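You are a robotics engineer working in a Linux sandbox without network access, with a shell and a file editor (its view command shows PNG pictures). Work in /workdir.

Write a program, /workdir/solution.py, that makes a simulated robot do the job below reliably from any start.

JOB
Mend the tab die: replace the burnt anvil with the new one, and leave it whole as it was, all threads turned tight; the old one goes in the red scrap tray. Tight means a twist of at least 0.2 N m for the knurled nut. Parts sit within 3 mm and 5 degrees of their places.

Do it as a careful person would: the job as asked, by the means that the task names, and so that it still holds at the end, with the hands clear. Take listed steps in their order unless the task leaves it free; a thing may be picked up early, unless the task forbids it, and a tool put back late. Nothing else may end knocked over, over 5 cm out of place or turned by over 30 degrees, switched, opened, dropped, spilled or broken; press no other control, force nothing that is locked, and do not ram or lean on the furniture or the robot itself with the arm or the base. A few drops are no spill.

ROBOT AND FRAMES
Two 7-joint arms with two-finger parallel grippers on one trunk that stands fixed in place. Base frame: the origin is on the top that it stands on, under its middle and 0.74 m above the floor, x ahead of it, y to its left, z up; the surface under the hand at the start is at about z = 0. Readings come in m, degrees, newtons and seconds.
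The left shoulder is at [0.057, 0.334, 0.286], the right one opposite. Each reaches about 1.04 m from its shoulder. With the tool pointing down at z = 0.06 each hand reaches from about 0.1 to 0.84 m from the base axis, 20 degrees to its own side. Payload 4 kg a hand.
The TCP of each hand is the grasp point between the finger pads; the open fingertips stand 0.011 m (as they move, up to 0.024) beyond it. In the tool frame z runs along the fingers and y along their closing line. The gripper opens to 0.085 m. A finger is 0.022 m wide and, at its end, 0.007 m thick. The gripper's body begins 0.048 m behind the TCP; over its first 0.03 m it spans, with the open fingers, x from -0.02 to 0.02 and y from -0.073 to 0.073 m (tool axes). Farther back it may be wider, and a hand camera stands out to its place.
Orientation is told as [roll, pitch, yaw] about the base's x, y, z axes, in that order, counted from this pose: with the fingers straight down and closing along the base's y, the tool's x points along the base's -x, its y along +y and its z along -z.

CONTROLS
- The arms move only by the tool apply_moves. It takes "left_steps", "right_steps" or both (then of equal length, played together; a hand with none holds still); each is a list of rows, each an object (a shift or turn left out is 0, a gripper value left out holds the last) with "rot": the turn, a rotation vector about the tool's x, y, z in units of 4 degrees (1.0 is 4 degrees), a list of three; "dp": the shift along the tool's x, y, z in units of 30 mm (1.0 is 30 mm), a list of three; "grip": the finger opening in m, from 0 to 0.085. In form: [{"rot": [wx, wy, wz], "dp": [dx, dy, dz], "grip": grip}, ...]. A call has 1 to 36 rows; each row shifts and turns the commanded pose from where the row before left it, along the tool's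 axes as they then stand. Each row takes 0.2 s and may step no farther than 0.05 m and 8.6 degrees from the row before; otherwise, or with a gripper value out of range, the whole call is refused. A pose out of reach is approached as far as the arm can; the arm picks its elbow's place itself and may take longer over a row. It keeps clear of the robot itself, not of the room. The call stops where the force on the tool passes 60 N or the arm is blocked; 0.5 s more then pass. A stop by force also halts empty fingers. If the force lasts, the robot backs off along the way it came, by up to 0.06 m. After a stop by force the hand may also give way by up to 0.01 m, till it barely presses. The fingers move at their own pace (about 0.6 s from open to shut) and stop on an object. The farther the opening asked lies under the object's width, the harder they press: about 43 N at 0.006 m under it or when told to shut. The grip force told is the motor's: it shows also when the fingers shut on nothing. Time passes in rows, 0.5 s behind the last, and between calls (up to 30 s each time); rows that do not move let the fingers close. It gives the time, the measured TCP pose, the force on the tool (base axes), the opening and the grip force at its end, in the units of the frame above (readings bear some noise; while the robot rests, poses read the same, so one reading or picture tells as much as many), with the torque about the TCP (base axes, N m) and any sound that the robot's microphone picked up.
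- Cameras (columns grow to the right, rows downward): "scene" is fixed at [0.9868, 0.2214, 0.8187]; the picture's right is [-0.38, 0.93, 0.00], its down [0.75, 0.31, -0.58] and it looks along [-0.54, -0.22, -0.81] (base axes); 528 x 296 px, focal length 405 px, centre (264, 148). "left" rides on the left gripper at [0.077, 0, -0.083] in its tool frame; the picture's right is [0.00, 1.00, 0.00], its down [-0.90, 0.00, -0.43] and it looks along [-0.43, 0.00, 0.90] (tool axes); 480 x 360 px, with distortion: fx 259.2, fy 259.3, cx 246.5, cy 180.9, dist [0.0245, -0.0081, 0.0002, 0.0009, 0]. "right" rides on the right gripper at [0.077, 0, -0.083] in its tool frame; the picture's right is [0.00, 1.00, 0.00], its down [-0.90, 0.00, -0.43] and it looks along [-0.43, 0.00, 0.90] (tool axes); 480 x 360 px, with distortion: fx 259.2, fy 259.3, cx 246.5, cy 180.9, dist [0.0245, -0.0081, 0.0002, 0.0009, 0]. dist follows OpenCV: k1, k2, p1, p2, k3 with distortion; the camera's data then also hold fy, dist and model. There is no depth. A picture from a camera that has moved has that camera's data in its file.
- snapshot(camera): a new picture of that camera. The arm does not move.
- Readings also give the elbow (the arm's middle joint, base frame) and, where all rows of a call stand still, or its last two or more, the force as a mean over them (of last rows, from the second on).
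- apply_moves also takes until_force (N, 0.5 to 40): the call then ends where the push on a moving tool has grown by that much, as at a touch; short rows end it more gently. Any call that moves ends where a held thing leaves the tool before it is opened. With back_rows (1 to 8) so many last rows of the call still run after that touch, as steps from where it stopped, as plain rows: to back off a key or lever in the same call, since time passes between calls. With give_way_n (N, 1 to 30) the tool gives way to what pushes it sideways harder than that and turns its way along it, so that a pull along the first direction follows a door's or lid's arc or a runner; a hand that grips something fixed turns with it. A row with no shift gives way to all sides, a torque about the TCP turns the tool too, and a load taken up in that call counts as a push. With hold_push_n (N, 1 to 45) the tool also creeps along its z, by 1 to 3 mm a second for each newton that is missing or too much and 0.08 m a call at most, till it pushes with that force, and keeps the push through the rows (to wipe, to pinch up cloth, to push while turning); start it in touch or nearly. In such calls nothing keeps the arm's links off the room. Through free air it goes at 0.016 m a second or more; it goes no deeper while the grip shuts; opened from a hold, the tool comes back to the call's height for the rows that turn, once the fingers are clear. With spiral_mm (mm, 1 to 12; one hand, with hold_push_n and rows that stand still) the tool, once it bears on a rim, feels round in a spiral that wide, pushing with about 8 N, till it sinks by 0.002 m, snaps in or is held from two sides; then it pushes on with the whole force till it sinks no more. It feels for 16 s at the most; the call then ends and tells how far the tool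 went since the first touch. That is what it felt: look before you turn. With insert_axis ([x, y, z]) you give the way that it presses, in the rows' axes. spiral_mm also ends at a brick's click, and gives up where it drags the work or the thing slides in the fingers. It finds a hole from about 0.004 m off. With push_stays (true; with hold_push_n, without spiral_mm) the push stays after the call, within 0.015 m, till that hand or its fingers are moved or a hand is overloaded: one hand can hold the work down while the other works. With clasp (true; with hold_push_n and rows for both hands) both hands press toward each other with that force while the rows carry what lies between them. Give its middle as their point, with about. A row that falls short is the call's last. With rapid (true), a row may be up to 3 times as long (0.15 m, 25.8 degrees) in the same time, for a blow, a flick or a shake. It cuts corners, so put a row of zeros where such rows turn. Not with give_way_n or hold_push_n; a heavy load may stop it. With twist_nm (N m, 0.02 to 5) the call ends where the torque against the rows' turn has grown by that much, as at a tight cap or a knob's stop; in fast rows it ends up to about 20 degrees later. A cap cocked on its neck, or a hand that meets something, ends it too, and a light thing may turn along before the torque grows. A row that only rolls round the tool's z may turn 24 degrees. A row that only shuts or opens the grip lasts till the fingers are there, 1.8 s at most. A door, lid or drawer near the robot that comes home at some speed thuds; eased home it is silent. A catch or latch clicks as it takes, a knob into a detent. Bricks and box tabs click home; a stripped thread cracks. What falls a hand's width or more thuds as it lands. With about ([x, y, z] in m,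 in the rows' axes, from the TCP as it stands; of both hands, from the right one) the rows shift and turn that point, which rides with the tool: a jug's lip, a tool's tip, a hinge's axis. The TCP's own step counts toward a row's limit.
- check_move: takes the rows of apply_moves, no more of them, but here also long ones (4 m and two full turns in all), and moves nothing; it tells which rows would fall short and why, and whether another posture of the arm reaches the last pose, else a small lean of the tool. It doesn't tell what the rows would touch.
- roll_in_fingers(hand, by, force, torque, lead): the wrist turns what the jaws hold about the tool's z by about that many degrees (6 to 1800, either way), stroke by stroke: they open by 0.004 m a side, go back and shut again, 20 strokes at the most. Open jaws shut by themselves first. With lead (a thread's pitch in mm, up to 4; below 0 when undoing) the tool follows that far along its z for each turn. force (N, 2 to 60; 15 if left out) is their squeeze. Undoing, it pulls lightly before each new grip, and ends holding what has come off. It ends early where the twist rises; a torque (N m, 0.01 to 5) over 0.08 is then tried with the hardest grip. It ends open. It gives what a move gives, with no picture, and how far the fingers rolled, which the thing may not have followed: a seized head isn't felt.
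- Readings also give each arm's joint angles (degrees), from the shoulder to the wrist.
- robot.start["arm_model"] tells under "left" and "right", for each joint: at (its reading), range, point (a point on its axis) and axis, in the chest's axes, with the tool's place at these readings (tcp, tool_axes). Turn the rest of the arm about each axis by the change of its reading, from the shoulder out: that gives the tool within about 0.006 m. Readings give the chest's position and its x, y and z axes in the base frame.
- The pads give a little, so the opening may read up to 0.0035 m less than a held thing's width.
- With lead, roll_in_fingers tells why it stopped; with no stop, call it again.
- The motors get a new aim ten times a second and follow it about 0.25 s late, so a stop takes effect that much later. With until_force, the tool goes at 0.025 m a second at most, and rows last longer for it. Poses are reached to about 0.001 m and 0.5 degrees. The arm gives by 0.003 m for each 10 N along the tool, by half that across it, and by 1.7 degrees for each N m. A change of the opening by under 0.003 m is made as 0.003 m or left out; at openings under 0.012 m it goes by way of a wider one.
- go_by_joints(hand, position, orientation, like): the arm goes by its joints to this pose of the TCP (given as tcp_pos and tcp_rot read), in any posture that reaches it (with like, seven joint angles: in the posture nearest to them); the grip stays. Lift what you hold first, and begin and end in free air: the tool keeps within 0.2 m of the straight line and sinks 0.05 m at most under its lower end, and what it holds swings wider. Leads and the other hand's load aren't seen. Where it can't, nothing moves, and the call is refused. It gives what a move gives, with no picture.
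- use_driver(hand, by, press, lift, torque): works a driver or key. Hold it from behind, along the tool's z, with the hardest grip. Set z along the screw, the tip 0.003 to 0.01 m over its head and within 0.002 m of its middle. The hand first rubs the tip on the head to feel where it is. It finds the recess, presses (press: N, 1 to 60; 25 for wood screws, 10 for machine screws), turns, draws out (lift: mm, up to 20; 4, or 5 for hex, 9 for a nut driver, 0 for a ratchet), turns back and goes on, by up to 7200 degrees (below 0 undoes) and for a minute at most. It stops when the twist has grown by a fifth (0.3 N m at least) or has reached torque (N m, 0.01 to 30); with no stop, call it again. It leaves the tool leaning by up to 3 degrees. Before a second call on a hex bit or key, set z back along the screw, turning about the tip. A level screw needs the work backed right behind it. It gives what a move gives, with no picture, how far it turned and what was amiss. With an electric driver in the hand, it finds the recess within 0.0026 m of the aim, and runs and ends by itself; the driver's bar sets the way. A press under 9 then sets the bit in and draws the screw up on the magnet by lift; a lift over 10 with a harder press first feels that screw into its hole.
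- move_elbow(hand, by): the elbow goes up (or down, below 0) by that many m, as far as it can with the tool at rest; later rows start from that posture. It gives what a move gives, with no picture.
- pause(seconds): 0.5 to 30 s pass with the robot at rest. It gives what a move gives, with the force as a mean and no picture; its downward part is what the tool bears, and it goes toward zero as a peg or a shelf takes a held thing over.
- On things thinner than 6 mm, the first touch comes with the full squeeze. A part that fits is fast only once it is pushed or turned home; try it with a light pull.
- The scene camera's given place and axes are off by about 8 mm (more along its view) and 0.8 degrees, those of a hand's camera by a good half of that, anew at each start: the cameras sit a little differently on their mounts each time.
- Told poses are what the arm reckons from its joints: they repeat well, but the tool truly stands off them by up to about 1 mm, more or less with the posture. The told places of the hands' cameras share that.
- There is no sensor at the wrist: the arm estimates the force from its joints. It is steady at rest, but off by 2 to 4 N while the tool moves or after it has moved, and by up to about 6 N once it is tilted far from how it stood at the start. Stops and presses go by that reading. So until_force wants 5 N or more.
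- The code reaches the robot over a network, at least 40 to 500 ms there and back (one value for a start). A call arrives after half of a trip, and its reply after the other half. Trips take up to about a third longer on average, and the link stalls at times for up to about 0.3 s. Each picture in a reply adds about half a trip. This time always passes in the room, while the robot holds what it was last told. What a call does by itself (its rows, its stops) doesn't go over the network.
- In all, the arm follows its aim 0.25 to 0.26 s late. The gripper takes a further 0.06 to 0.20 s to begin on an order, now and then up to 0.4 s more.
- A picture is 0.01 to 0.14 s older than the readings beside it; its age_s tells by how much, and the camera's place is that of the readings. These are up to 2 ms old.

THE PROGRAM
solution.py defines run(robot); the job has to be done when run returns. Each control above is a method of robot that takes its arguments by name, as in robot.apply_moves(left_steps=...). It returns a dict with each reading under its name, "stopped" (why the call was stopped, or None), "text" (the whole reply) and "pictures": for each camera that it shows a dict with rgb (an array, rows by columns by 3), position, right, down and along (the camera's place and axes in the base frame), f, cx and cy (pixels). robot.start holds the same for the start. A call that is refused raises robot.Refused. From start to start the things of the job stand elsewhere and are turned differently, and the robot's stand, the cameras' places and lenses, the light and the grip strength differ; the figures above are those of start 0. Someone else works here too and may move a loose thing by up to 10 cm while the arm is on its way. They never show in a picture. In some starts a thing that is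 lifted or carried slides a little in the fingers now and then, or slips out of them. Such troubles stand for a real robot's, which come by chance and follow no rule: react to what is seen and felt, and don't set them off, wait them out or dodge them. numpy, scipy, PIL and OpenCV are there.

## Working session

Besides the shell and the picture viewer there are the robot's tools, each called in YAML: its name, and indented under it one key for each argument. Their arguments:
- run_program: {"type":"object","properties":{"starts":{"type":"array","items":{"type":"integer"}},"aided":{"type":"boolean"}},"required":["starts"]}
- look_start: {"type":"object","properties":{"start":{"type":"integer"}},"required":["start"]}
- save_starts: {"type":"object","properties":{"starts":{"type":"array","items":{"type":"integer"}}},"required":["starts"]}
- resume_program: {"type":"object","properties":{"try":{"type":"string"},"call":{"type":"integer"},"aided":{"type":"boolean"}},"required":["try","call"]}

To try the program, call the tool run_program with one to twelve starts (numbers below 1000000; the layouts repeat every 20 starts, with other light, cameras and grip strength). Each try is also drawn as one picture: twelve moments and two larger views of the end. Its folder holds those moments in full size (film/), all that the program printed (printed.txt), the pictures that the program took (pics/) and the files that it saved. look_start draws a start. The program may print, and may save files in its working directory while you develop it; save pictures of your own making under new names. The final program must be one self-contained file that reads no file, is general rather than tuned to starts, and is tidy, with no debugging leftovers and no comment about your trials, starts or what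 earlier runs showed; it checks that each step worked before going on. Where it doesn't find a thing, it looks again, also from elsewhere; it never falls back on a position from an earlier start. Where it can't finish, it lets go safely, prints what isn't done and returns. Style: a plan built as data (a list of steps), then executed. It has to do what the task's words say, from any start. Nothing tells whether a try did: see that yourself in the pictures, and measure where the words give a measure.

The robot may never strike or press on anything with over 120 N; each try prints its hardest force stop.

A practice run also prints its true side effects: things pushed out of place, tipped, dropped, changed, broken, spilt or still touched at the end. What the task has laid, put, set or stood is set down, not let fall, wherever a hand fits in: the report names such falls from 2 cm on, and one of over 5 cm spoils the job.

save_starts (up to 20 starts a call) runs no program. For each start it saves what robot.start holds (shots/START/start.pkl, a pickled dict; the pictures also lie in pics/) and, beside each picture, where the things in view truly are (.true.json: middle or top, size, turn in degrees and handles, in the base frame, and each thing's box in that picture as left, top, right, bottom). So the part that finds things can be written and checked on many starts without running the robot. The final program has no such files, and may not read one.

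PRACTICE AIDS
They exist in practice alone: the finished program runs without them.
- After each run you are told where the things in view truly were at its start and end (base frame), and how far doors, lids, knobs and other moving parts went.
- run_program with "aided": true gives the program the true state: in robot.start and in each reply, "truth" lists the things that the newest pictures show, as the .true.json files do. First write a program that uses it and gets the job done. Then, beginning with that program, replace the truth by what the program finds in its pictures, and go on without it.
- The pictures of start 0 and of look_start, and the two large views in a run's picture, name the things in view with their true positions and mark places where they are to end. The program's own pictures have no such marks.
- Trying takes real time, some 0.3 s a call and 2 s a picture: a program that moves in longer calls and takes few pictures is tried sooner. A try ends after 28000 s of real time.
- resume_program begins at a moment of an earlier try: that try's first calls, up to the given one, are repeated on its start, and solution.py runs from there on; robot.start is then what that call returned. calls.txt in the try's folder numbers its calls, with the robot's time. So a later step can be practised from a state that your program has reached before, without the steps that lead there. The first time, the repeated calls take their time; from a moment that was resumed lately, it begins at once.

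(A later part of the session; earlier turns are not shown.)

```bash
cd /workdir && ls && wc -l src/*.py && cat build.sh && cat src/10_base.py src/20_shapes.py
```

```text
build.sh
dev
pics
runs
shots
solution.py
src
start0
v
   91 src/10_base.py
  189 src/20_shapes.py
  449 src/30_vision.py
  158 src/40_arm.py
  116 src/50_bench.py
   74 src/55_grasps.py
  588 src/60_job.py
   45 src/70_plan.py
 1710 total
#!/bin/bash
cd /workdir; cat src/*.py > solution.py
for f in "$@"; do cat dev/$f.py >> solution.py; done
python -m py_compile solution.py && rm -rf __pycache__ && wc -l solution.py
import collections
import contextlib
import dataclasses
import functools
import itertools
import math

import cv2
import numpy as np
from scipy.optimize import least_squares
from scipy.spatial.transform import Rotation

MM = 0.001
UP = np.array([0.0, 0.0, 1.0])


class Trouble(Exception):
    """A step cannot be completed."""


class OutOfReach(Trouble):
    """The hand cannot get to a pose."""


# ---------------------------------------------------------------------------
# Poses: 4x4 matrices, lengths in metres, angles in degrees
# ---------------------------------------------------------------------------

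def pose(xyz=(0, 0, 0), turn=(0, 0, 0)):
    """A pose from a position and a rotation vector."""
    matrix = np.eye(4)
    matrix[:3, :3] = cv2.Rodrigues(np.radians(np.asarray(turn, float)))[0]
    matrix[:3, 3] = xyz
    return matrix


def shift(x=0.0, y=0.0, z=0.0):
    return pose((x, y, z))


def spin(x=0.0, y=0.0, z=0.0):
    return pose(turn=(x, y, z))


def inverse(matrix):
    result = np.eye(4)
    result[:3, :3] = matrix[:3, :3].T
    result[:3, 3] = -matrix[:3, :3].T @ matrix[:3, 3]
    return result


def transform(matrix, points):
    return np.asarray(points, float) @ matrix[:3, :3].T + matrix[:3, 3]


def place_of(matrix):
    return matrix[:3, 3].copy()


def turn_of(matrix):
    return Rotation.from_matrix(matrix[:3, :3]).as_rotvec(degrees=True)


def yaw_of(matrix):
    return math.degrees(math.atan2(matrix[1, 0], matrix[0, 0]))


def tilt_of(matrix):
    return math.degrees(math.acos(np.clip(matrix[2, 2], -1, 1)))


def norm(vector):
    return float(np.linalg.norm(vector))


def unit(vectors):
    return vectors / np.maximum(np.linalg.norm(vectors, axis=-1, keepdims=True), 1e-12)


def wrap(angle):
    return (angle + 180) % 360 - 180


def apart(a, b):
    """Distance and angle between two poses."""
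    return norm(a[:3, 3] - b[:3, 3]), norm(turn_of(inverse(a) @ b))


DOWN = spin(y=180)
UPRIGHT, UPSIDE_DOWN = (spin(),), (spin(x=180),)
ON_END, ON_SIDE = (spin(y=90), spin(y=-90)), (spin(x=90), spin(x=-90))


# ---------------------------------------------------------------------------
# Shapes of the die, its parts and the hand (sizes in mm)
# ---------------------------------------------------------------------------

class Shape:
    """Boxes (x0, x1, y0, y1, z0, z1) and upright rods (x, y, radius, z0, z1).

    Slots (x0, x1, y0, y1, z) and rings (x, y, radius, z) are outlines on a top face; a ring
    at height 0 is on the underside. The first box or rod is the body. Rough rods only take up
    room: their edges are not looked for.
    """

    def __init__(self, boxes=(), rods=(), slots=(), rings=(), rough_rods=()):
        self.boxes = np.reshape(boxes, (-1, 3, 2)) * MM
        self.rods = np.reshape([*rods, *rough_rods], (-1, 5)) * MM
        self.solids = [np.array(list(itertools.product(*box))) for box in self.boxes]
        self.solids += [np.vstack([[x, y, z] + r * circle(24) for z in (z0, z1)])
                        for x, y, r, z0, z1 in self.rods]
        self.corners = np.vstack(self.solids)
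        self.middle = self.solids[0].mean(0)

        edges = [np.zeros((0, 12))]
        for box in self.boxes:
            edges += box_edges(box)
        for rod in self.rods[:len(rods)]:
            edges += rod_edges(*rod)
        for x0, x1, y0, y1, z in np.reshape(slots, (-1, 5)) * MM:
            corners = np.array([[x0, y0, z], [x1, y0, z], [x1, y1, z], [x0, y1, z]])
            edges += [line_edge(a, b, UP, UP) for a, b in zip(corners, np.roll(corners, 1, 0))]
        for x, y, r, z in np.reshape(rings, (-1, 4)) * MM:
            edges.append(round_edge([x, y, z], r, UP if z else -UP, flat=True))
        self.points, self.tangents, self.face_a, self.face_b = np.hsplit(np.vstack(edges), 4)
        bend = (self.face_a * self.face_b).sum(1)
        self.smooth = (bend > 0.5) & (bend < 0.999)

    def hides(self, points, eye, grow=-0.3 * MM):
        """Which of the points the shape hides from the eye (all in its own frame)."""
        ray = eye - points
        ray[np.abs(ray) < 1e-9] = 1e-9
        hidden = np.zeros(len(points), bool)
        for box in self.boxes:
            ends = np.stack([(box[:, 0] - grow - points) / ray, (box[:, 1] + grow - points) / ray])
            hidden |= np.maximum(ends.min(0).max(1), 0) < np.minimum(ends.max(0).min(1), 1)
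        for x, y, r, z0, z1 in self.rods:
            offset, flat = points[:, :2] - [x, y], ray[:, :2]
            a, b = (flat * flat).sum(1), (offset * flat).sum(1)
            root = np.sqrt(np.maximum(b * b - a * ((offset * offset).sum(1) - (r + grow) ** 2), 0))
            ends = (np.array([[z0 - grow], [z1 + grow]]) - points[:, 2]) / ray[:, 2]
            enter = np.maximum((-b - root) / a, ends.min(0))
            leave = np.minimum((-b + root) / a, ends.max(0))
            hidden |= np.maximum(enter, 0) < np.minimum(leave, 1)
        return hidden

    @functools.lru_cache(maxsize=None)
    def skin(self, spacing=4 * MM):
        """Points spread over the surface."""
        def steps(low, high):
            return np.linspace(low, high, 2 + int((high - low) / spacing))

        points = []
        for box in self.boxes:
            grid = np.stack(np.meshgrid(*(steps(*span) for span in box)), -1).reshape(-1, 3)
            points.append(grid[((grid == box[:, 0]) | (grid == box[:, 1])).any(1)])
        for x, y, radius, z0, z1 in self.rods:
            hoops = [(radius, z) for z in steps(z0, z1)] + list(itertools.product(steps(0, radius)[:-1], (z0, z1)))
            points += [[x, y, z] + r * circle(1 + int(2 * math.pi * r / spacing)) for r, z in hoops]
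        return np.vstack(points)


def circle(count):
    angles = np.linspace(0, 2 * math.pi, count, endpoint=False)
    return np.stack([np.cos(angles), np.sin(angles), 0 * angles], 1)


def line_edge(a, b, face_a, face_b):
    """Samples of a straight edge: point, tangent and the normals of its two faces."""
    tangent = unit(b - a)
    count = int(np.clip(norm(b - a) / (1.5 * MM), 4, 40))
    points = np.linspace(a + tangent * MM, b - tangent * MM, count)
    return np.hstack([points, np.tile(np.r_[tangent, face_a, face_b], (count, 1))])


def round_edge(middle, radius, face, flat=False):
    out = circle(max(16, int(4 * radius / MM)))
    face = np.broadcast_to(face, out.shape)
    return np.hstack([middle + radius * out, np.cross(UP, out), face, face if flat else out])


def rod_edges(x, y, radius, z0, z1):
    """The two rims, and smooth edges along the rod, which show only where they are its outline."""
    facets = circle(24)
    edges = [round_edge([x, y, z0], radius, -UP), round_edge([x, y, z1], radius, UP)]
    for a, b in zip(facets, np.roll(facets, 1, 0)):
        foot = [x, y, 0] + radius * unit(a + b)
        edges.append(line_edge(foot + z0 * UP, foot + z1 * UP, a, b))
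    return edges


def box_edges(box):
    axes, edges = np.eye(3), []
    for along, i, j in ((0, 1, 2), (1, 2, 0), (2, 0, 1)):
        for side_i, side_j in itertools.product((0, 1), repeat=2):
            foot = axes[i] * box[i, side_i] + axes[j] * box[j, side_j]
            a, b = foot + np.outer(box[along], axes[along])
            edges.append(line_edge(a, b, axes[i] * (2 * side_i - 1), axes[j] * (2 * side_j - 1)))
    return edges


def tip_length(gap):
    """How far the fingertips stand beyond the TCP."""
    return 0.024 - 0.013 * ((gap - 0.01) / 0.075) ** 2


@functools.lru_cache(maxsize=None)
def finger_shape(gap_mm):
    half, tip = gap_mm / 2, tip_length(gap_mm * MM) / MM
    links = [(11, half, half + 7, tip - 38, tip),
             (11.5, half + 7, half + 13, tip - 45, tip - 6),
             (19, half + 1, half + 22, tip - 60, tip - 39),
             (20, half / 2, min(half + 45, 74), tip - 75, tip - 52),
             (20, 0, 74, -95, -55)]
    return Shape([(-x, x, *sorted((side * y0, side * y1)), z0, z1)
                  for x, y0, y1, z0, z1 in links for side in (1, -1)])


WRIST = Shape([(-40, 40, -45, 45, -140, -75), (40, 100, -48, 48, -125, -72), (-48, 48, -48, 48, -350, -140)])


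def hand_points(gap):
    """Points on the fingers, the camera and the wrist, in the tool's frame."""
    return np.vstack([finger_shape(round(gap / MM)).skin(), WRIST.skin(10 * MM)])


@dataclasses.dataclass(eq=False)
class Part:
    name: str
    shape: Shape
    colour: str = "grey"
    seat: tuple = (0, 0, 0)     # where its origin sits in the die's frame
    width: float = 0            # between the fingers, which close along its y
    depth: float = 0            # the fingertips' height over its origin
    repeat: int = 360           # it looks the same after this turn about its z
    stances: tuple = UPRIGHT    # how it is likely to lie on the table
    tipping: float = 0          # let go at this tilt about its x, it tips upright
    polished: bool = False      # whether its body mirrors what is round it

    def handle(self, turn):
        """The tool's pose in the part's frame for setting it into the die."""
        return shift(z=self.depth * MM + tip_length(self.width * MM)) @ spin(z=turn) @ DOWN


def anvil(name, colour):
    return Part(name, Shape([(-7, 7, -10, 10, 0, 16), (-4, 4, -6, 6, 16, 27.5)]), colour,
                width=12, depth=17.5, repeat=180, stances=UPRIGHT + ON_END[:1] + ON_SIDE[:1] + UPSIDE_DOWN)


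BASE = Part("die base", Shape([(-78, 78, -42, 51, 0, 20.5), (-22, 22, -14, 14, 20.5, 32)]), "blue")
POSTS = Part("stud, pillars and clamps", Shape(
    boxes=[(-14, 14, 23.5, 44, 20.5, 39.5), (78, 100, -12, 12, 0, 5), (-100, -78, -12, 12, 0, 5)],
    rough_rods=[(x, -18, r, 20, top) for x in (-54, 54) for r, top in ((12, 61), (6, 98.5))]
    + [(0, 33, 3, 40, 57)]))
BAR = Part("stop bar", Shape([(-68, 68, -11, 11, 0, 14)]),
           "red", seat=(0, -18, 89), width=22, depth=2, repeat=180, stances=UPRIGHT + ON_SIDE[:1], tipping=48)
SOCKETS = Part("sockets in the bar's underside", Shape(rods=[(x, 0, 6.2, 0, 0.1) for x in (-54, 54)]))
SHOE = Part("upper shoe", Shape(
    boxes=[(-72, 72, -24, 24, 12.5, 26), (-22, 22, 2, 22, 10, 12.5)]
    + [(x - 4.3, x + 4.3, 6, 18, 2, 10) for x in (-11, 11)],
    rods=[(x, -6, 10, 0, 13) for x in (-54, 54)],
    rings=[(x, -6, 6.3, 26) for x in (-54, 54)]),
    "grey", seat=(0, -12, 60), width=48, depth=13.5, tipping=33, polished=True,
    stances=UPRIGHT + (spin(x=57.5),) + ON_SIDE + ON_END + UPSIDE_DOWN)
NUT = Part("knurled nut", Shape(
    rods=[(0, 0, 12.7, 5.6, 14), (0, 0, 7.5, 0, 5.6)], rings=[(0, 0, 3.1, z) for z in (0, 14)]),
    "gold", seat=(0, 33, 48), width=26, depth=3, repeat=5, stances=UPRIGHT + ON_END[:1] + UPSIDE_DOWN)
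KEEPER = Part("keeper plate", Shape(
    boxes=[(-26, 26, -30.5, 30.5, 0, 8)],
    slots=[(x - 4.7, x + 4.7, -22.2, -8.8, 8) for x in (-11, 11)],
    rings=[(0, 17.5, 3.4, 8)]),
    "beige", seat=(0, 15.5, 40), width=61, depth=2, tipping=48)
NEW, SOUND, BURNT = anvil("new anvil", "grey"), anvil("sound anvil", "grey"), anvil("burnt anvil", "scorched")
POCKETS = ((-11, 0, 24), (11, 0, 24))
TRAY = Part("scrap tray", Shape(
    [(-50, 50, -38, 38, 0, 4)]
    + [(*sorted((side * 49, side * 55)), -42, 42, 4, 30) for side in (1, -1)]
    + [(-55, 55, *sorted((side * 37, side * 42)), 4, 30) for side in (1, -1)]),
    "red", repeat=180)
TRAY_INSIDE = Part("inside of the tray", Shape([(-47, 47, -35, 35, 4, 24)]))
```

```bash
cd /workdir && cat src/30_vision.py
```

```text
# ---------------------------------------------------------------------------
# Seeing: colour regions find a thing roughly, its edges give the exact pose.
# A "thing" is a pair of a part and its pose.
# ---------------------------------------------------------------------------

HAND_CAMERA = shift(0.0769, 0, -0.0835) @ spin(y=-25.5) @ spin(z=90)


class View:
    """One picture, with the pose of its camera and its pixels sorted by colour."""

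    def __init__(self, picture, gap=None, mount=None, table_tint=None):
        self.lens = picture
        axes = np.stack([picture[key] for key in ("right", "down", "along")], 1)
        told = pose(picture["position"], Rotation.from_matrix(axes).as_rotvec(degrees=True))
        self.told, self.camera = told, told if mount is None else told @ mount
        self.tool = told @ inverse(HAND_CAMERA)
        self.fingers = [] if gap is None else [(Part("fingers", finger_shape(round(gap / MM))), self.tool)]
        rgb = np.asarray(picture["rgb"], np.float32)
        self.image = cv2.GaussianBlur(rgb, (0, 0), 0.6)
        self.size = np.array(rgb.shape[1::-1])

        soft = cv2.GaussianBlur(rgb, (0, 0), 0.8) + 8
        tint = np.log(soft[..., :1] / soft[..., [2, 1]])
        bluish = (tint[..., 0] <= min(-0.2, np.percentile(tint[..., 0], 30)) + 0.05) & (soft[..., 2] > 60)
        self.table_tint = np.median(tint[bluish], 0) if table_tint is None else table_tint
        warm, reddish = np.moveaxis(tint - self.table_tint, 2, 0)
        table = (np.abs(warm) < 0.1) & (np.abs(reddish) < 0.07)
        self.brightness = np.median(soft[table].mean(1)) if table.sum() > 500 else 140.0
        self.light = soft.mean(2) / self.brightness
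        pale = (warm > 0.18) & (reddish > 0.05) & (reddish < 0.7) & (self.light > 0.45)
        black = (self.light < 0.62) & (warm > 0.12) & (reddish > 0.05) & (reddish < 0.8)
        brown = (warm > 0.78) & (warm < 1.25) & (reddish > 0.38) & (reddish < 0.6)
        self.colours = {"table": table & (self.light > 0.45), "red": reddish > 0.7, "pale": pale,
                        "grey": pale & (warm < 0.62), "beige": pale & (warm > 0.35) & (warm < 1.0),
                        "gold": (warm > 0.7) & (reddish > 0.05) & (reddish < 0.75), "scorched": black | brown,
                        "dark": (self.light < 0.5) & (reddish < 0.7) | brown, "glare": pale & (rgb.min(2) > 195)}

    def project(self, points, camera=None):
        """Pixels of points of the base frame."""
        local = transform(inverse(self.camera if camera is None else camera), points)
        x, y = (local[..., :2] / np.maximum(local[..., 2:], 5 * MM)).T
        k1, k2, p1, p2, k3 = self.lens.get("dist", np.zeros(5))
        r = np.minimum(x * x + y * y, 3)
        scale = 1 + k1 * r + k2 * r ** 2 + k3 * r ** 3
        u = x * scale + 2 * p1 * x * y + p2 * (r + 2 * x * x)
        v = y * scale + 2 * p2 * x * y + p1 * (r + 2 * y * y)
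        return np.stack([self.lens["cx"] - 0.5 + self.lens["f"] * u,
                         self.lens["cy"] - 0.5 + self.lens.get("fy", self.lens["f"]) * v], -1)

    def on_plane(self, pixel, height):
        """The point at this height that a pixel shows."""
        eye, aim = place_of(self.camera), np.array(pixel, float)
        for _ in range(3):
            ray = self.camera[:3, :3] @ np.r_[(aim - [self.lens["cx"], self.lens["cy"]]) / self.lens["f"], 1]
            point = eye + ray * (height - eye[2]) / min(ray[2], -0.05)
            aim += pixel - self.project(point)
        return point

    def outlines(self, part, where, above=-1.0):
        solids = [transform(where, solid) for solid in part.shape.solids]
        return [self.project(solid) for solid in solids
                if solid[:, 2].max() > above and transform(inverse(self.camera), solid)[:, 2].min() > 2 * MM]

    def mirrors(self, part, where):
        """The outlines of those polished faces of a part in which the camera sees the table."""
        corners = transform(where, part.shape.solids[0]).reshape(2, 2, 2, -1) if part.polished else None
        for axis, side in itertools.product(range(3 * part.polished), (0, 1)):
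            face, normal = corners.take(side, axis).reshape(4, 3), where[:3, axis] * (2 * side - 1)
            sight = unit(face.mean(0) - place_of(self.camera))
            if sight @ normal < 0 and sight[2] - 2 * (sight @ normal) * normal[2] < 0.25:
                yield self.project(face)

    def cover(self, things, grow=0, corner=(0, 0), size=None, above=-1.0):
        """The pixels that the things take up, in the picture or in a window of it."""
        outlines = [outline for thing in things for outline in self.outlines(*thing, above)]
        mask = painted(outlines, corner, self.size if size is None else size)
        return (cv2.dilate(mask, disc(grow)) if grow else mask) > 0

    def area(self, things):
        """How many pixels the things take up, also beyond the picture's border."""
        return self.cover(things, 0, -self.size, 3 * self.size).sum()

    def masked(self, others, above=-1.0):
        """The pixels of the fingers and of those pieces of other things that reach above a height."""
        return self.cover(self.fingers, 4) | self.cover(others, 3, above=above)

    def lookalikes(self, part, others):
        """The pixels of the fingers and of those other things that can be mistaken for a part."""
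        if part.colour in ("red", "gold"):
            return self.masked([thing for thing in others if thing[0].colour == part.colour])
        return self.masked([thing for thing in others if thing[0] is not BASE])

    def likeness(self, things, hidden, masked, search=0):
        """The best of the likenesses, and the shift in pixels at which it is found."""
        _, best, _, at = cv2.minMaxLoc(self.likenesses(things, hidden, masked, search))
        return best, np.array(at, float) - search

    def likenesses(self, things, hidden, masked, search):
        """How well the things' colours fit the picture, for each shift of up to `search` pixels.

        The last thing is in front. Hidden pixels do not count inside the things, masked ones
        not around them. A perfect fit that is wholly in sight scores 1.
        """
        outlines = [outline for thing in things for outline in self.outlines(*thing)]
        if not outlines or np.ptp(np.vstack(outlines), axis=0).max() > 3 * self.size.max():
            return np.full((2 * search + 1,) * 2, -1, np.float32)
        low, high = np.vstack(outlines).min(0), np.vstack(outlines).max(0)
        rim = int(np.clip(0.1 * (high - low).min(), 3, 8))
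        corner, size = low.astype(int) - rim - 2, (high - low).astype(int) + 2 * rim + 6
        window = functools.partial(crop, corner=corner - search, size=size + 2 * search)
        seen, open_ground, table, glare = map(window, (~hidden, ~masked, self.colours["table"], self.colours["glare"]))
        groups = {colour: [thing for thing in things if thing[0].colour == colour]
                  for colour in dict.fromkeys(part.colour for part, _ in reversed(things))}
        score, taken = 0, np.zeros(size[::-1], bool)
        for colour, group in groups.items():
            inside = self.cover(group, 0, corner, size) & ~taken
            around = cv2.dilate(inside.astype(np.uint8), disc(rim)) > cv2.dilate(inside.astype(np.uint8), disc(1))
            taken |= inside
            fitting = window(self.colours[colour])
            credit = np.maximum(fitting, 0.6 * glare) if colour == "gold" else fitting
            plain = 1.3 * credit - 0.7 * table - 0.3
            score += mean_under(seen * plain, inside)
            mirror = painted([face for thing in group for face in self.mirrors(*thing)], corner, size) & inside
            if mirror.any():
                score += mean_under(seen * (0.45 + 0.55 * credit - plain), mirror) * mirror.sum() / inside.sum()
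            score -= mean_under(open_ground * fitting, around)
        return score / len(groups)

    def blobs(self, colour, masked):
        """Middle, area and extent of the regions of one colour."""
        mask = cv2.morphologyEx((self.colours[colour] & ~masked).astype(np.uint8), cv2.MORPH_OPEN, disc(1))
        _, _, stats, middles = cv2.connectedComponentsWithStats(mask)
        return [(middle, stat[4], stat[2:4].max()) for middle, stat in zip(middles[1:], stats[1:]) if stat[4] >= 12]

    def share(self, colour, points, masked):
        """Which share of the points that are in sight has this colour (None if too few are)."""
        u, v = np.round(self.project(points)).astype(int).T
        inside = (u >= 0) & (v >= 0) & (u < self.size[0]) & (v < self.size[1])
        u, v = u[inside], v[inside]
        seen = self.colours[colour][v, u][~masked[v, u]]
        return seen.mean() if len(seen) >= 0.15 * len(points) else None

    def edges(self, things, others, reach, colour=None):
        """The visible edge points of the things, and the nearest edge in the picture for each.

        With a colour, only the things' outline is matched, to the border of that colour.
        """
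        eye, rows = place_of(self.camera), []
        for part, where in things:
            shape = part.shape
            points, sight = transform(where, shape.points), transform(inverse(where), eye) - shape.points
            facing = [(sight * face).sum(1) > 0 for face in (shape.face_a, shape.face_b)]
            underside = np.minimum(shape.face_a @ where[2, :3], shape.face_b @ where[2, :3]) < -0.5
            row = np.c_[points, shape.tangents @ where[:3, :3].T, np.where(underside, 0.4, 1.0)]
            rows.append(row[np.where(shape.smooth | bool(colour), facing[0] ^ facing[1], facing[0] | facing[1])])
        rows = np.vstack(rows)
        for part, where in [*things, *others, *self.fingers]:
            back, grow = inverse(where), 0.6 * MM if part.name == "fingers" else -0.3 * MM
            rows = rows[~part.shape.hides(transform(back, rows[:, :3]), transform(back, eye), grow)]
        pixels = self.project(rows[:, :3])
        inside = ((pixels > 3) & (pixels < self.size - 4)).all(1)
        rows, pixels = rows[inside], pixels[inside]
        normals = unit(self.project(rows[:, :3] + 0.1 * MM * rows[:, 3:6]) - pixels)[:, ::-1] * [1, -1]
        image = self.image * (140 / self.brightness)
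        if colour:
            image = cv2.GaussianBlur(self.colours[colour].astype(np.float32) * 100, (0, 0), 0.8)
        offsets, strengths = nearest_edges(image, pixels, normals, reach)
        return Edges(rows[:, :3], pixels + normals * offsets[:, None], normals,
                     rows[:, 6], np.clip((strengths - 3) / 14, 0, 1))


@dataclasses.dataclass
class Edges:
    points: np.ndarray
    pixels: np.ndarray
    normals: np.ndarray
    weights: np.ndarray
    strengths: np.ndarray

    def errors(self, pixels):
        return ((pixels - self.pixels) * self.normals).sum(1)


def disc(radius):
    return cv2.getStructuringElement(cv2.MORPH_ELLIPSE, (2 * radius + 1, 2 * radius + 1))


def painted(outlines, corner, size):
    """A window of a picture with the outlines filled in."""
    mask = np.zeros(size[::-1], np.uint8)
    for outline in outlines:
        hull = cv2.convexHull(np.round(np.clip(outline - corner, -9999, 9999) * 16).astype(np.int32))
        cv2.fillConvexPoly(mask, hull, 1, shift=4)
    return mask


def crop(mask, corner, size):
    """A window of a mask, with zeros where it lies outside."""
    move = np.float32([[1, 0, -corner[0]], [0, 1, -corner[1]]])
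    return cv2.warpAffine(mask.astype(np.uint8), move, tuple(map(int, size)), flags=cv2.INTER_NEAREST)


def mean_under(values, stencil):
    """The mean of the values under a stencil, for each place of the stencil."""
    stencil = (stencil / max(stencil.sum(), 1)).astype(np.float32)
    return cv2.matchTemplate(values.astype(np.float32), stencil, cv2.TM_CCORR)


def nearest_edges(image, pixels, normals, reach):
    """Along each normal, the offset and the strength of the most likely edge."""
    if not len(pixels):
        return np.zeros(0), np.zeros(0)
    steps = np.arange(-reach - 1, reach + 1.01, 0.5)
    line = pixels[:, None] + normals[:, None] * steps[:, None]
    along = (normals[:, ::-1] * [1, -1])[:, None]
    profile = np.mean([cv2.remap(image, (line + side * along).astype(np.float32), None, cv2.INTER_CUBIC,
                                 borderMode=cv2.BORDER_REPLICATE) for side in (-1.2, 0, 1.2)], 0)
    slope = np.linalg.norm(np.atleast_3d(profile[:, 2:] - profile[:, :-2]), axis=2)
    before, here, after, steps = slope[:, :-2], slope[:, 1:-1], slope[:, 2:], steps[2:-2]
    merit = np.sqrt(here) * np.exp(-0.75 * (steps / reach) ** 2) * (here >= before) * (here >= after)
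    best = np.arange(len(pixels)), merit.argmax(1)
    bend = np.minimum(before[best] - 2 * here[best] + after[best], -1e-6)
    offsets = steps[best[1]] + np.clip(0.25 * (before[best] - after[best]) / bend, -0.5, 0.5)
    return offsets, here[best] * (merit[best] > 0)


def fit(views, things, axes, reaches, others=(), frame=None, colour=None, remount=False):
    """Move the things as one until their edges lie on those in the pictures.

    `axes` names the free shifts (xyz) and turns (XYZ) in the axes of `frame`. With `remount`,
    the camera's seat on the hand is corrected as well. Gives the moved things and the share
    of their edges that is borne out.
    """
    free = ["xyzXYZ".index(axis) for axis in axes] + list(range(6, 12)) * remount
    for reach in reaches:
        found = [view.edges(things, others, reach, colour) for view in views]
        pivot = np.eye(4) if frame is None else frame.copy()
        pivot[:3, 3] = transform(things[-1][1], things[-1][0].shape.middle)

        def changes(values):
            full = np.zeros(12)
            full[free] = values
            return pivot @ pose(full[:3] * MM, full[3:6]) @ inverse(pivot), pose(full[6:9] * MM, full[9:])

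        def errors(values):
            move, mount = changes(values)
            return np.concatenate([edges.errors(view.project(transform(move, edges.points), view.camera @ mount))
                                   for view, edges in zip(views, found)])

        weights, strengths = (np.concatenate([getattr(edges, key) for edges in found])
                              for key in ("weights", "strengths"))
        values = least_squares(lambda x: np.r_[errors(x) * weights * strengths, 0.05 * x], np.zeros(len(free)),
                               loss="cauchy", f_scale=max(0.3, reach / 5), max_nfev=10).x
        support = (weights * strengths ** 0.5) @ np.exp(-errors(values) ** 2) / max(weights.sum(), 30)
        move, mount = changes(values)
        things = [(part, move @ where) for part, where in things]
        for view in views:
            view.camera = view.camera @ mount
    return things, support


def resting(part, turn, xy, floor=0.0):
    """The pose of a part that is turned so and rests on a level floor with its middle over xy."""
    middle = transform(turn, part.shape.middle)
    lowest = transform(turn, part.shape.corners)[:, 2].min()
    return shift(xy[0] - middle[0], xy[1] - middle[1], floor - lowest) @ turn


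def sightings(view, part, others, possible, floor=0.0, company=()):
    """Likely poses of a part from its colour, as (likeness, pose), the best first, at `possible` places.

    `company` lists things that go with the part, posed in its frame.
    """
    masked, found = view.lookalikes(part, others), []
    repeat = 360 if company else part.repeat

    def slid(where, offset):
        middle = transform(where, part.shape.middle)
        return shift(*(view.on_plane(view.project(middle) + offset, middle[2]) - middle)) @ where

    def likeness(where, search):
        things = [(mate, where @ offset) for mate, offset in company] + [(part, where)]
        return view.likeness(things, masked, masked, search)

    for pixel, area, extent in view.blobs(part.colour, masked):
        for stance in UPRIGHT if company else part.stances:
            height = np.ptp(transform(stance, part.shape.corners)[:, 2]) * (0.8 if part.polished else 0.5)
            xy = view.on_plane(pixel, floor + height)[:2]
            expected = view.cover([(part, resting(part, stance, xy, floor))]).sum()
            if not possible(xy) or not (0.12 if part.polished else 0.25) < area / (expected + 1) < (8 if company else 3):
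                continue
            search = int(0.15 * extent + 0.5 * abs(area ** 0.5 - expected ** 0.5)) + 2
            for yaw in range(0, repeat if stance[2, 2] ** 2 > 0.5 else 360, 10):
                where = resting(part, spin(z=yaw) @ stance, xy, floor)
                score, offset = likeness(where, search)
                found.append((score, slid(where, offset)))
    best = []
    for _, where in sorted(found, key=lambda item: -item[0])[:24]:
        tries = [resting(part, spin(z=yaw) @ where, transform(where, part.shape.middle), floor) for yaw in (-3, 0, 3)]
        score, offset, where = max(((*likeness(where, 3), where) for where in tries), key=lambda item: item[0])
        best.append((score, slid(where, offset)))
    return sorted(best, key=lambda item: -item[0])


def all_turns(part, step):
    """Turns spread evenly, about `step` degrees apart, over all the ways that a part can lie."""
    count = int(4 * math.pi / math.radians(step) ** 2)
    tilts = np.degrees(np.arccos(np.linspace(1, -1, count)))
    return [spin(z=137.5 * index) @ spin(y=tilt) @ spin(z=yaw)
            for index, tilt in enumerate(tilts) for yaw in range(0, part.repeat, step)]


def tumbled(views, part, others, near):
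    """Likely poses of a part that may lie any way up and at any height, as (likeness, pose).

    The shoe is larger than all that looks like it, so it is also looked for in front of such things.
    """
    masks = [view.lookalikes(part, others) for view in views]
    hidden = [view.masked([]) for view in views] if part is SHOE else masks
    for step, spread, spacing in ((30, 0.048, 0.004), (20, 0.016, 0.002)):
        grid = near + np.array(list(itertools.product(np.arange(-spread, spread + MM, spacing), repeat=3)))
        grid, found = grid[(grid[:, 2] > 0) & (grid[:, 2] < 0.12)], []
        shifts = [np.clip(view.project(grid) - view.project(near), -120, 120).round().astype(int) for view in views]
        for turn in all_turns(part, step):
            centred, total = turn @ shift(*-part.shape.middle), 0
            for view, inside, around, pixels in zip(views, hidden, masks, shifts):
                search = int(np.abs(pixels).max())
                scores = view.likenesses([(part, shift(*near) @ centred)], inside, around, search)
                total += scores[pixels[:, 1] + search, pixels[:, 0] + search] / len(views)
            total[grid[:, 2] + transform(centred, part.shape.corners)[:, 2].min() < -0.008] = -1
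            found.append((total.max(), shift(*grid[total.argmax()]) @ centred))
        score, best = max(found, key=lambda item: item[0])
        if score < 0.15:
            return []
        near = transform(best, part.shape.middle)
    return found


def seated(part, die):
    return die @ shift(*np.multiply(part.seat, MM))


def whole_die(die):
    return [(part, seated(part, die)) for part in (BASE, POSTS, KEEPER, NUT, SHOE, BAR)]


def spot_die(view):
    """The rough pose of the assembled die in one picture, with its likeness."""
    to_die = inverse(seated(BAR, np.eye(4)))
    company = [(Part(part.name, part.shape, "pale"), seated(part, to_die)) for part in (KEEPER, NUT, SHOE)]
    found = sightings(view, BAR, [], lambda xy: norm(xy) < 1.2, floor=BAR.seat[2] * MM, company=company)
    return (found[0][0], found[0][1] @ to_die) if found else (0.0, None)


def calibrate(views, die):
    """The die's exact pose and the camera's true seat, from views all round the die."""
    things = whole_die(die)
    bar = fit(views, things[-1:], "xyZ", (20, 10, 5), colour="red", remount=True)[0][0][1]
    things, support = fit(views, whole_die(bar @ inverse(seated(BAR, np.eye(4)))), "xyZ", (4, 2.5, 1.5, 1.5),
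                          remount=True)
    return things[0][1], inverse(views[0].told) @ views[0].camera, support


def judge(views, part, where, others, axes, reaches=(4, 2, 1.5), frame=None):
    """Fit a part from this first guess; gives its score (about 1 at best) and its pose."""
    things, support = fit(views, [(part, where)], axes, reaches, others, frame)
    top, likeness = transform(things[0][1], part.shape.corners)[:, 2].max(), []
    for view in views:
        hidden = view.masked(others, top - 3 * MM)
        in_sight = (view.cover(things) & ~hidden).sum() / max(view.area(things), 1)
        likeness.append(view.likeness(things, hidden, view.masked(others))[0] / max(in_sight, 0.4))
    return (support + np.mean(likeness)) / 2, things[0][1]


def sunk(part, where, others):
    """How deep a part at this pose would be sunk in the table or in the body of another thing."""
    skin = transform(where, part.shape.skin())
    depths = [-skin[:, 2].min()]
    for other, place in others:
        points = transform(inverse(place), skin)
        depths += [np.minimum(points - box[:, 0], box[:, 1] - points).min(1).max() for box in other.shape.boxes[:1]]
    return max(depths)


def bar_side_up(views, where):
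    """Of the bar's two poses with this outline, the one whose sockets lie where the pictures show them."""
    def evidence(where):
        return sum((view.edges([(SOCKETS, where)], [(BAR, where)], 2).strengths - 0.5).sum() for view in views)

    return max(where, where @ shift(z=2 * BAR.shape.middle[2]) @ spin(x=180), key=evidence)


def nudged(part, where):
    """Poses round a pose, shifted along each of the part's axes and turned about each."""
    middle = shift(*part.shape.middle)
    sizes = np.clip(np.ptp(part.shape.corners, axis=0) / 6, 3 * MM, 8 * MM)
    nudges = [pose(xyz=step) for step in np.diag(sizes)] + [pose(turn=step) for step in 14 * np.eye(3)]
    return [where @ middle @ move @ inverse(middle) for nudge in nudges for move in (nudge, inverse(nudge))]


def locate(views, part, others, near, likely):
    """The pose of a part that is near a place, whichever way it lies; None if the views do not show it.

    `likely` lists poses that are worth a try.
    """
    def close(place):
        return norm(place[:2] - near[:2]) < 0.06

    def best(starts, axes, reaches):
        found = [judge(views, part, where, others, axes, reaches)
                 for where in starts if close(transform(where, part.shape.middle))]
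        return max(((score - 40 * max(sunk(part, where, others) - 2 * MM, 0), where) for score, where in found),
                   key=lambda item: item[0], default=(0, None))

    seen = [item for view in views for item in sightings(view, part, others, close)]
    score, where = best(likely + distinct(seen, part), "xyZ", (4, 2, 1.5))
    if part is not TRAY:
        starts = likely + ([] if where is None else [where])
        if score < 0.66:
            starts += distinct(tumbled(views, part, others, near), part)
        free_score, free = best(starts, "xyzXYZ", (8, 4, 2, 1.5))
        while score < 0.66 and free_score > 0.3:
            better, nearby = best(nudged(part, free), "xyzXYZ", (6, 3, 1.5))
            if better < free_score + 0.01:
                break
            free_score, free = better, nearby
        if free_score > max(score + 0.05, 0.55) and not (score > 0.5 and same_pose(part, free, where, 2 * MM, 3)):
            score, where = free_score, free
    if score <= 0.5:
        return None
    return bar_side_up(views, where) if part is BAR else where


def distinct(found, part):
    """The best few poses of the (score, pose) pairs, without those that are just the same again."""
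    kept = []
    for _, where in sorted(found, key=lambda item: -item[0]):
        if len(kept) < 14 and not any(same_pose(part, where, other, 6 * MM, 14) for other in kept):
            kept.append(where)
    return kept


def same_pose(part, a, b, distance, angle):
    change = inverse(a) @ b
    return (norm(place_of(change)) < distance and tilt_of(change) < angle
            and abs(math.remainder(yaw_of(change), part.repeat)) < angle)
```

```bash
cd /workdir && cat src/40_arm.py src/50_bench.py
```

```text
# ---------------------------------------------------------------------------
# The arm
# ---------------------------------------------------------------------------

WIDE = 0.085
UPPER_ARM, FOREARM, WRIST_TO_TCP = 0.421, 0.314, 0.310


def hand_pose(xyz, yaw, lean=(0, 0, 0)):
    """A tool that points down at this yaw and is then leant by a rotation vector."""
    return pose(xyz, lean) @ spin(z=yaw) @ DOWN


def lifted(where, height):
    return shift(z=height) @ where


def drawn_back(tool, height):
    """The tool raised by a height along the faces of its pads: straight up if the fingers close level."""
    way = UP - tool[2, 1] * tool[:3, 1]
    return shift(*way * height / way[2]) @ tool


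def yaw_and_lean(tool):
    _, _, z, w = Rotation.from_matrix((tool @ DOWN)[:3, :3]).as_quat()
    yaw = math.degrees(2 * math.atan2(z, w))
    return yaw, turn_of(tool @ DOWN @ spin(z=-yaw))


class Arm:
    """Moves one hand; each move is planned from the pose that was last read."""

    def __init__(self, robot, side):
        self.robot, self.side = robot, side
        self.sign = 1 if side == "left" else -1
        self.shoulder = np.add(robot.start["chest position"], robot.start["arm_model"][side]["point"][1])
        self.heard = ""
        self.read(robot.start)

    def read(self, reply):
        turn = Rotation.from_euler("xyz", reply[f"{self.side}_tcp_rot"], degrees=True)
        self.tool = pose(reply[f"{self.side}_tcp_pos"], turn.as_rotvec(degrees=True)) @ DOWN
        self.gap = reply[f"{self.side}_finger_gap"]
        self.joints = reply[f"{self.side}_joint angles"]
        self.stop = reply["stopped"] or ""
        self.heard += " ".join(line for line in reply["text"].splitlines() if "heard" in line)

    @property
    def twisted(self):
        """Whether the shoulder or the wrist has flipped over, which leaves the arm little range."""
        return self.joints[1] < -15 or abs(self.joints[4]) > 100 or self.joints[5] < 0

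    def bearing(self, xyz):
        """The direction from the shoulder to a place."""
        return math.degrees(math.atan2(xyz[1] - self.shoulder[1], xyz[0] - self.shoulder[0]))

    def winding(self, tool):
        """How far the wrist is turned from its middle, where the camera is on the far side."""
        return wrap(yaw_and_lean(tool)[0] - self.bearing(place_of(tool)) - 180)

    def pointing(self, xyz, winding=0.0, lean=0.0):
        """The tool at a place, with the wrist so wound, and pointing outward by `lean`."""
        bearing = self.bearing(xyz)
        return hand_pose(xyz, bearing + 180 + winding, transform(spin(z=bearing), [0, -lean, 0]))

    def reaches(self, tool):
        """A quick test of a pose against the arm's length and the wrist's range."""
        to_wrist = place_of(tool) - WRIST_TO_TCP * tool[:3, 2] - self.shoulder
        span = norm(to_wrist)
        if not 0.27 < span < 0.715 or not -160 < self.sign * self.winding(tool) < 140:
            return False
        along = to_wrist / span
        foot = (span ** 2 + UPPER_ARM ** 2 - FOREARM ** 2) / (2 * span)
        elbow = foot * along + math.sqrt(UPPER_ARM ** 2 - foot ** 2) * unit(UP - along[2] * along)
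        bend = math.degrees(math.acos(np.clip(unit(to_wrist - elbow) @ tool[:3, 2], -1, 1)))
        return 12 < bend < 110

    def path(self, targets, step, turn):
        """Poses from the tool's own through the targets, with a short rest at each.

        The wrist turns the way that does not lead past its end.
        """
        poses = [self.tool]
        yaw, lean = yaw_and_lean(self.tool)
        by_joint = self.bearing(place_of(self.tool)) + 180 - self.sign * self.joints[6]
        yaw = by_joint + wrap(yaw - by_joint)
        for target in targets:
            start, end = place_of(poses[-1]), place_of(target)
            new_yaw, new_lean = yaw_and_lean(target)
            change = wrap(new_yaw - yaw)
            if abs(change) > 15:
                change = self.bearing(end) + 180 + self.winding(target) - yaw
            angle = abs(change) + norm(new_lean - lean)
            count = max(1, math.ceil(norm(end - start) / step), math.ceil(angle / turn))
            for share in np.r_[1:count + 1, count, count] / count:
                poses.append(hand_pose(start + share * (end - start), yaw + share * change,
                                       lean + share * (new_lean - lean)))
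            yaw, lean = yaw + change, new_lean
        return poses

    def rows(self, targets, step, turn):
        poses = self.path(targets, step, turn)
        changes = [inverse(a) @ b for a, b in zip(poses, poses[1:])]
        return [{"dp": (place_of(c) / 0.03).tolist(), "rot": (turn_of(c) / 4).tolist()} for c in changes]

    def can_follow(self, targets):
        """Ask the robot whether it could go through the targets."""
        rows = [row for row in self.rows(targets, 0.15, 30) if norm(row["dp"] + row["rot"]) > 1e-6]
        try:
            return "fall short" not in self.robot.check_move(**{f"{self.side}_steps": rows[:36]})["text"]
        except self.robot.Refused:
            return False

    def play(self, rows, **options):
        self.heard = ""
        for first in range(0, len(rows), 36):
            self.read(self.robot.apply_moves(**{f"{self.side}_steps": rows[first:first + 36]}, **options))
            if self.stop:
                break

    def move(self, *targets, step=0.04, grip=None, **options):
        """Go through the targets; True if the hand has arrived."""
        rows = self.rows(targets, step, 8.0)
        if grip is not None:
            rows[0]["grip"] = float(grip)
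        self.play(rows, **options)
        distance, angle = apart(self.tool, targets[-1])
        if not self.stop and distance < 1.2 * MM and angle < 0.8:
            self.tool = targets[-1]
        return not self.stop and distance < 6 * MM and angle < 3

    def grip(self, gap):
        tool = self.tool
        self.play([{"grip": float(gap)}])
        if not self.stop and apart(tool, self.tool)[0] < 1.2 * MM:
            self.tool = tool

    def feel_round(self):
        """Push lightly and feel round in a small spiral, until what is held sinks into its hole."""
        self.play([{"dp": [0, 0, 0]}] * 3, hold_push_n=10, spiral_mm=4)

    def press(self, force):
        self.play([{"dp": [0, 0, 0]}] * 12, hold_push_n=force)

    def roll(self, angle, **options):
        self.read(self.robot.roll_in_fingers(hand=self.side, by=angle, **options))

    def settle(self, reach=0.42, inward=0.05, height=0.44, yaw=170):
        """Lift the hand and bring it in front of its own shoulder, with the elbow up and the arm untwisted."""
        self.move(lifted(self.tool, height - self.tool[2, 3]))
        place = [self.shoulder[0] + reach, self.shoulder[1] - inward * self.sign, height]
        try:
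            self.read(self.robot.go_by_joints(hand=self.side, position=place, orientation=[0, 0, yaw * self.sign],
                                              like=[10, 15, 0, 70, 0, 100, 170 - yaw]))
        except self.robot.Refused:
            print(f"The {self.side} hand stays where it is, lifted.")


# ---------------------------------------------------------------------------
# The bench: what is known to be where, and where there is room
# ---------------------------------------------------------------------------

class Bench:
    """The poses of the things at rest, and a map of the table top that was seen bare."""

    CELL, CELLS = 2 * MM, 600

    def __init__(self, middle):
        self.places, self.doubtful = {}, set()
        self.corner = middle[:2] - self.CELL * self.CELLS / 2
        columns, rows = np.meshgrid(np.arange(self.CELLS), np.arange(self.CELLS))
        self.ground = np.c_[self.corner + self.CELL * np.c_[columns.ravel(), rows.ravel()], 0 * rows.ravel()]
        self.bare = np.zeros((self.CELLS, self.CELLS), np.uint8)

    def others(self, *parts):
        return [(part, where) for part, where in self.places.items() if part not in parts]

    def cells(self, points):
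        return np.clip(np.round((points[:, :2] - self.corner) / self.CELL), 0, self.CELLS - 1).astype(np.int32)

    def lookup(self, grid, points):
        columns, rows = self.cells(points).T
        return grid[rows, columns]

    def note(self, view):
        """Mark what the view shows of the bare table; small blue patches are pictures or mirrors."""
        _, labels, stats, _ = cv2.connectedComponentsWithStats(view.colours["table"].astype(np.uint8))
        areas = np.r_[0, stats[1:, 4]]
        table = (areas > max(0.25 * areas.max(), 5000))[labels].astype(np.uint8)
        pixels = view.project(self.ground).reshape(self.CELLS, self.CELLS, 2).astype(np.float32)
        self.bare |= cv2.remap(table, pixels, None, cv2.INTER_NEAREST)

    def put(self, part, where):
        """Record a thing; from now on its shape stands for it on the map."""
        self.places[part] = where
        self.doubtful.discard(part)
        self.bare |= self.footprints([(part, where)])

    def let_fall(self, part, where):
        """Record where a part should be that fell straight down from this pose."""
        self.suppose(part, lifted(where, -self.headroom(self.heights(part), transform(where, part.shape.skin()))))

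    def suppose(self, part, where):
        """Record where a thing should be, until it has been looked at closely."""
        self.places[part] = where
        self.doubtful.add(part)

    def forget(self, place):
        """Something has changed here: the table counts as taken until it is seen bare again."""
        cv2.circle(self.bare, self.cells(place[None])[0].tolist(), int(0.05 / self.CELL), 0, -1)
        self.bare |= self.footprints(self.others())

    def footprints(self, things):
        mask = np.zeros_like(self.bare)
        for part, where in things:
            for solid in part.shape.solids:
                cv2.fillConvexPoly(mask, cv2.convexHull(self.cells(transform(where, solid))), 1)
        return cv2.dilate(mask, disc(4))

    def unknown(self, radius):
        """The patches of at least this radius where the table was never seen bare."""
        inner = cv2.distanceTransform(1 - self.bare, cv2.DIST_L2, 3) * self.CELL > radius
        return cv2.distanceTransform(np.uint8(~inner), cv2.DIST_L2, 3) * self.CELL <= radius

    def outskirts(self):
        """How far each cell lies behind the first large unknown patch, as seen from the die."""
        middle, radius = (self.CELLS / 2,) * 2, int(0.71 * self.CELLS)
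        rays = cv2.warpPolar(np.uint8(self.unknown(0.06)), (radius, 2000), middle, radius, cv2.WARP_FILL_OUTLIERS)
        depth = np.maximum.accumulate(rays, axis=1).cumsum(1).astype(np.float32) * self.CELL
        return cv2.warpPolar(depth, self.bare.shape, middle, radius, cv2.WARP_INVERSE_MAP | cv2.WARP_FILL_OUTLIERS)

    def hills(self):
        """Heights that stand for whatever may be where the table was never seen bare."""
        depth = cv2.distanceTransform(np.uint8(self.unknown(self.CELL)), cv2.DIST_L2, 3) * self.CELL
        return cv2.dilate(np.minimum(2.5 * np.maximum(depth, self.outskirts()), 0.28), disc(2))

    def heights(self, *without):
        """The heights of the known things over the table."""
        heights = np.zeros(self.bare.shape, np.float32)
        for part, where in self.others(*without):
            for solid in part.shape.solids:
                corners, top = transform(where, solid), np.zeros_like(heights)
                cv2.fillConvexPoly(top, cv2.convexHull(self.cells(corners)), corners[:, 2].max())
                heights = np.maximum(heights, top)
        return heights

    def relief(self, *without):
        """The heights that the hand has to clear, with some room to spare round everything."""
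        return np.maximum(cv2.dilate(self.heights(*without), disc(2)), self.hills())

    def headroom(self, relief, points):
        return (points[:, 2] - self.lookup(relief, points)).min()

    def open_along(self, way, points, margin):
        """Whether the points can come from afar against this direction, past all known things."""
        for part, where in self.others():
            local, direction = transform(inverse(where), points), unit(way @ where[:3, :3])
            radius = np.linalg.norm(part.shape.corners, axis=1).max() + 0.01
            near = local[np.linalg.norm(np.cross(local, direction), axis=1) < radius]
            if part.shape.hides(near, near + direction, margin).any():
                return False
        return True

    def open_places(self, footprint, without):
        """Shifts that bring a footprint onto the bare table, the best first: short, and with room to spare."""
        room = cv2.distanceTransform((self.relief(without) <= 0).astype(np.uint8), cv2.DIST_L2, 3) * self.CELL
        ranked = []
        for offset in itertools.product(np.arange(-0.3, 0.31, 0.015), repeat=2):
            least = self.lookup(room, footprint[:, :2] + offset).min()
            if least > 0.012:
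                ranked.append((norm(offset) - 4 * min(least, 0.035), offset))
        return [offset for _, offset in sorted(ranked)]
```

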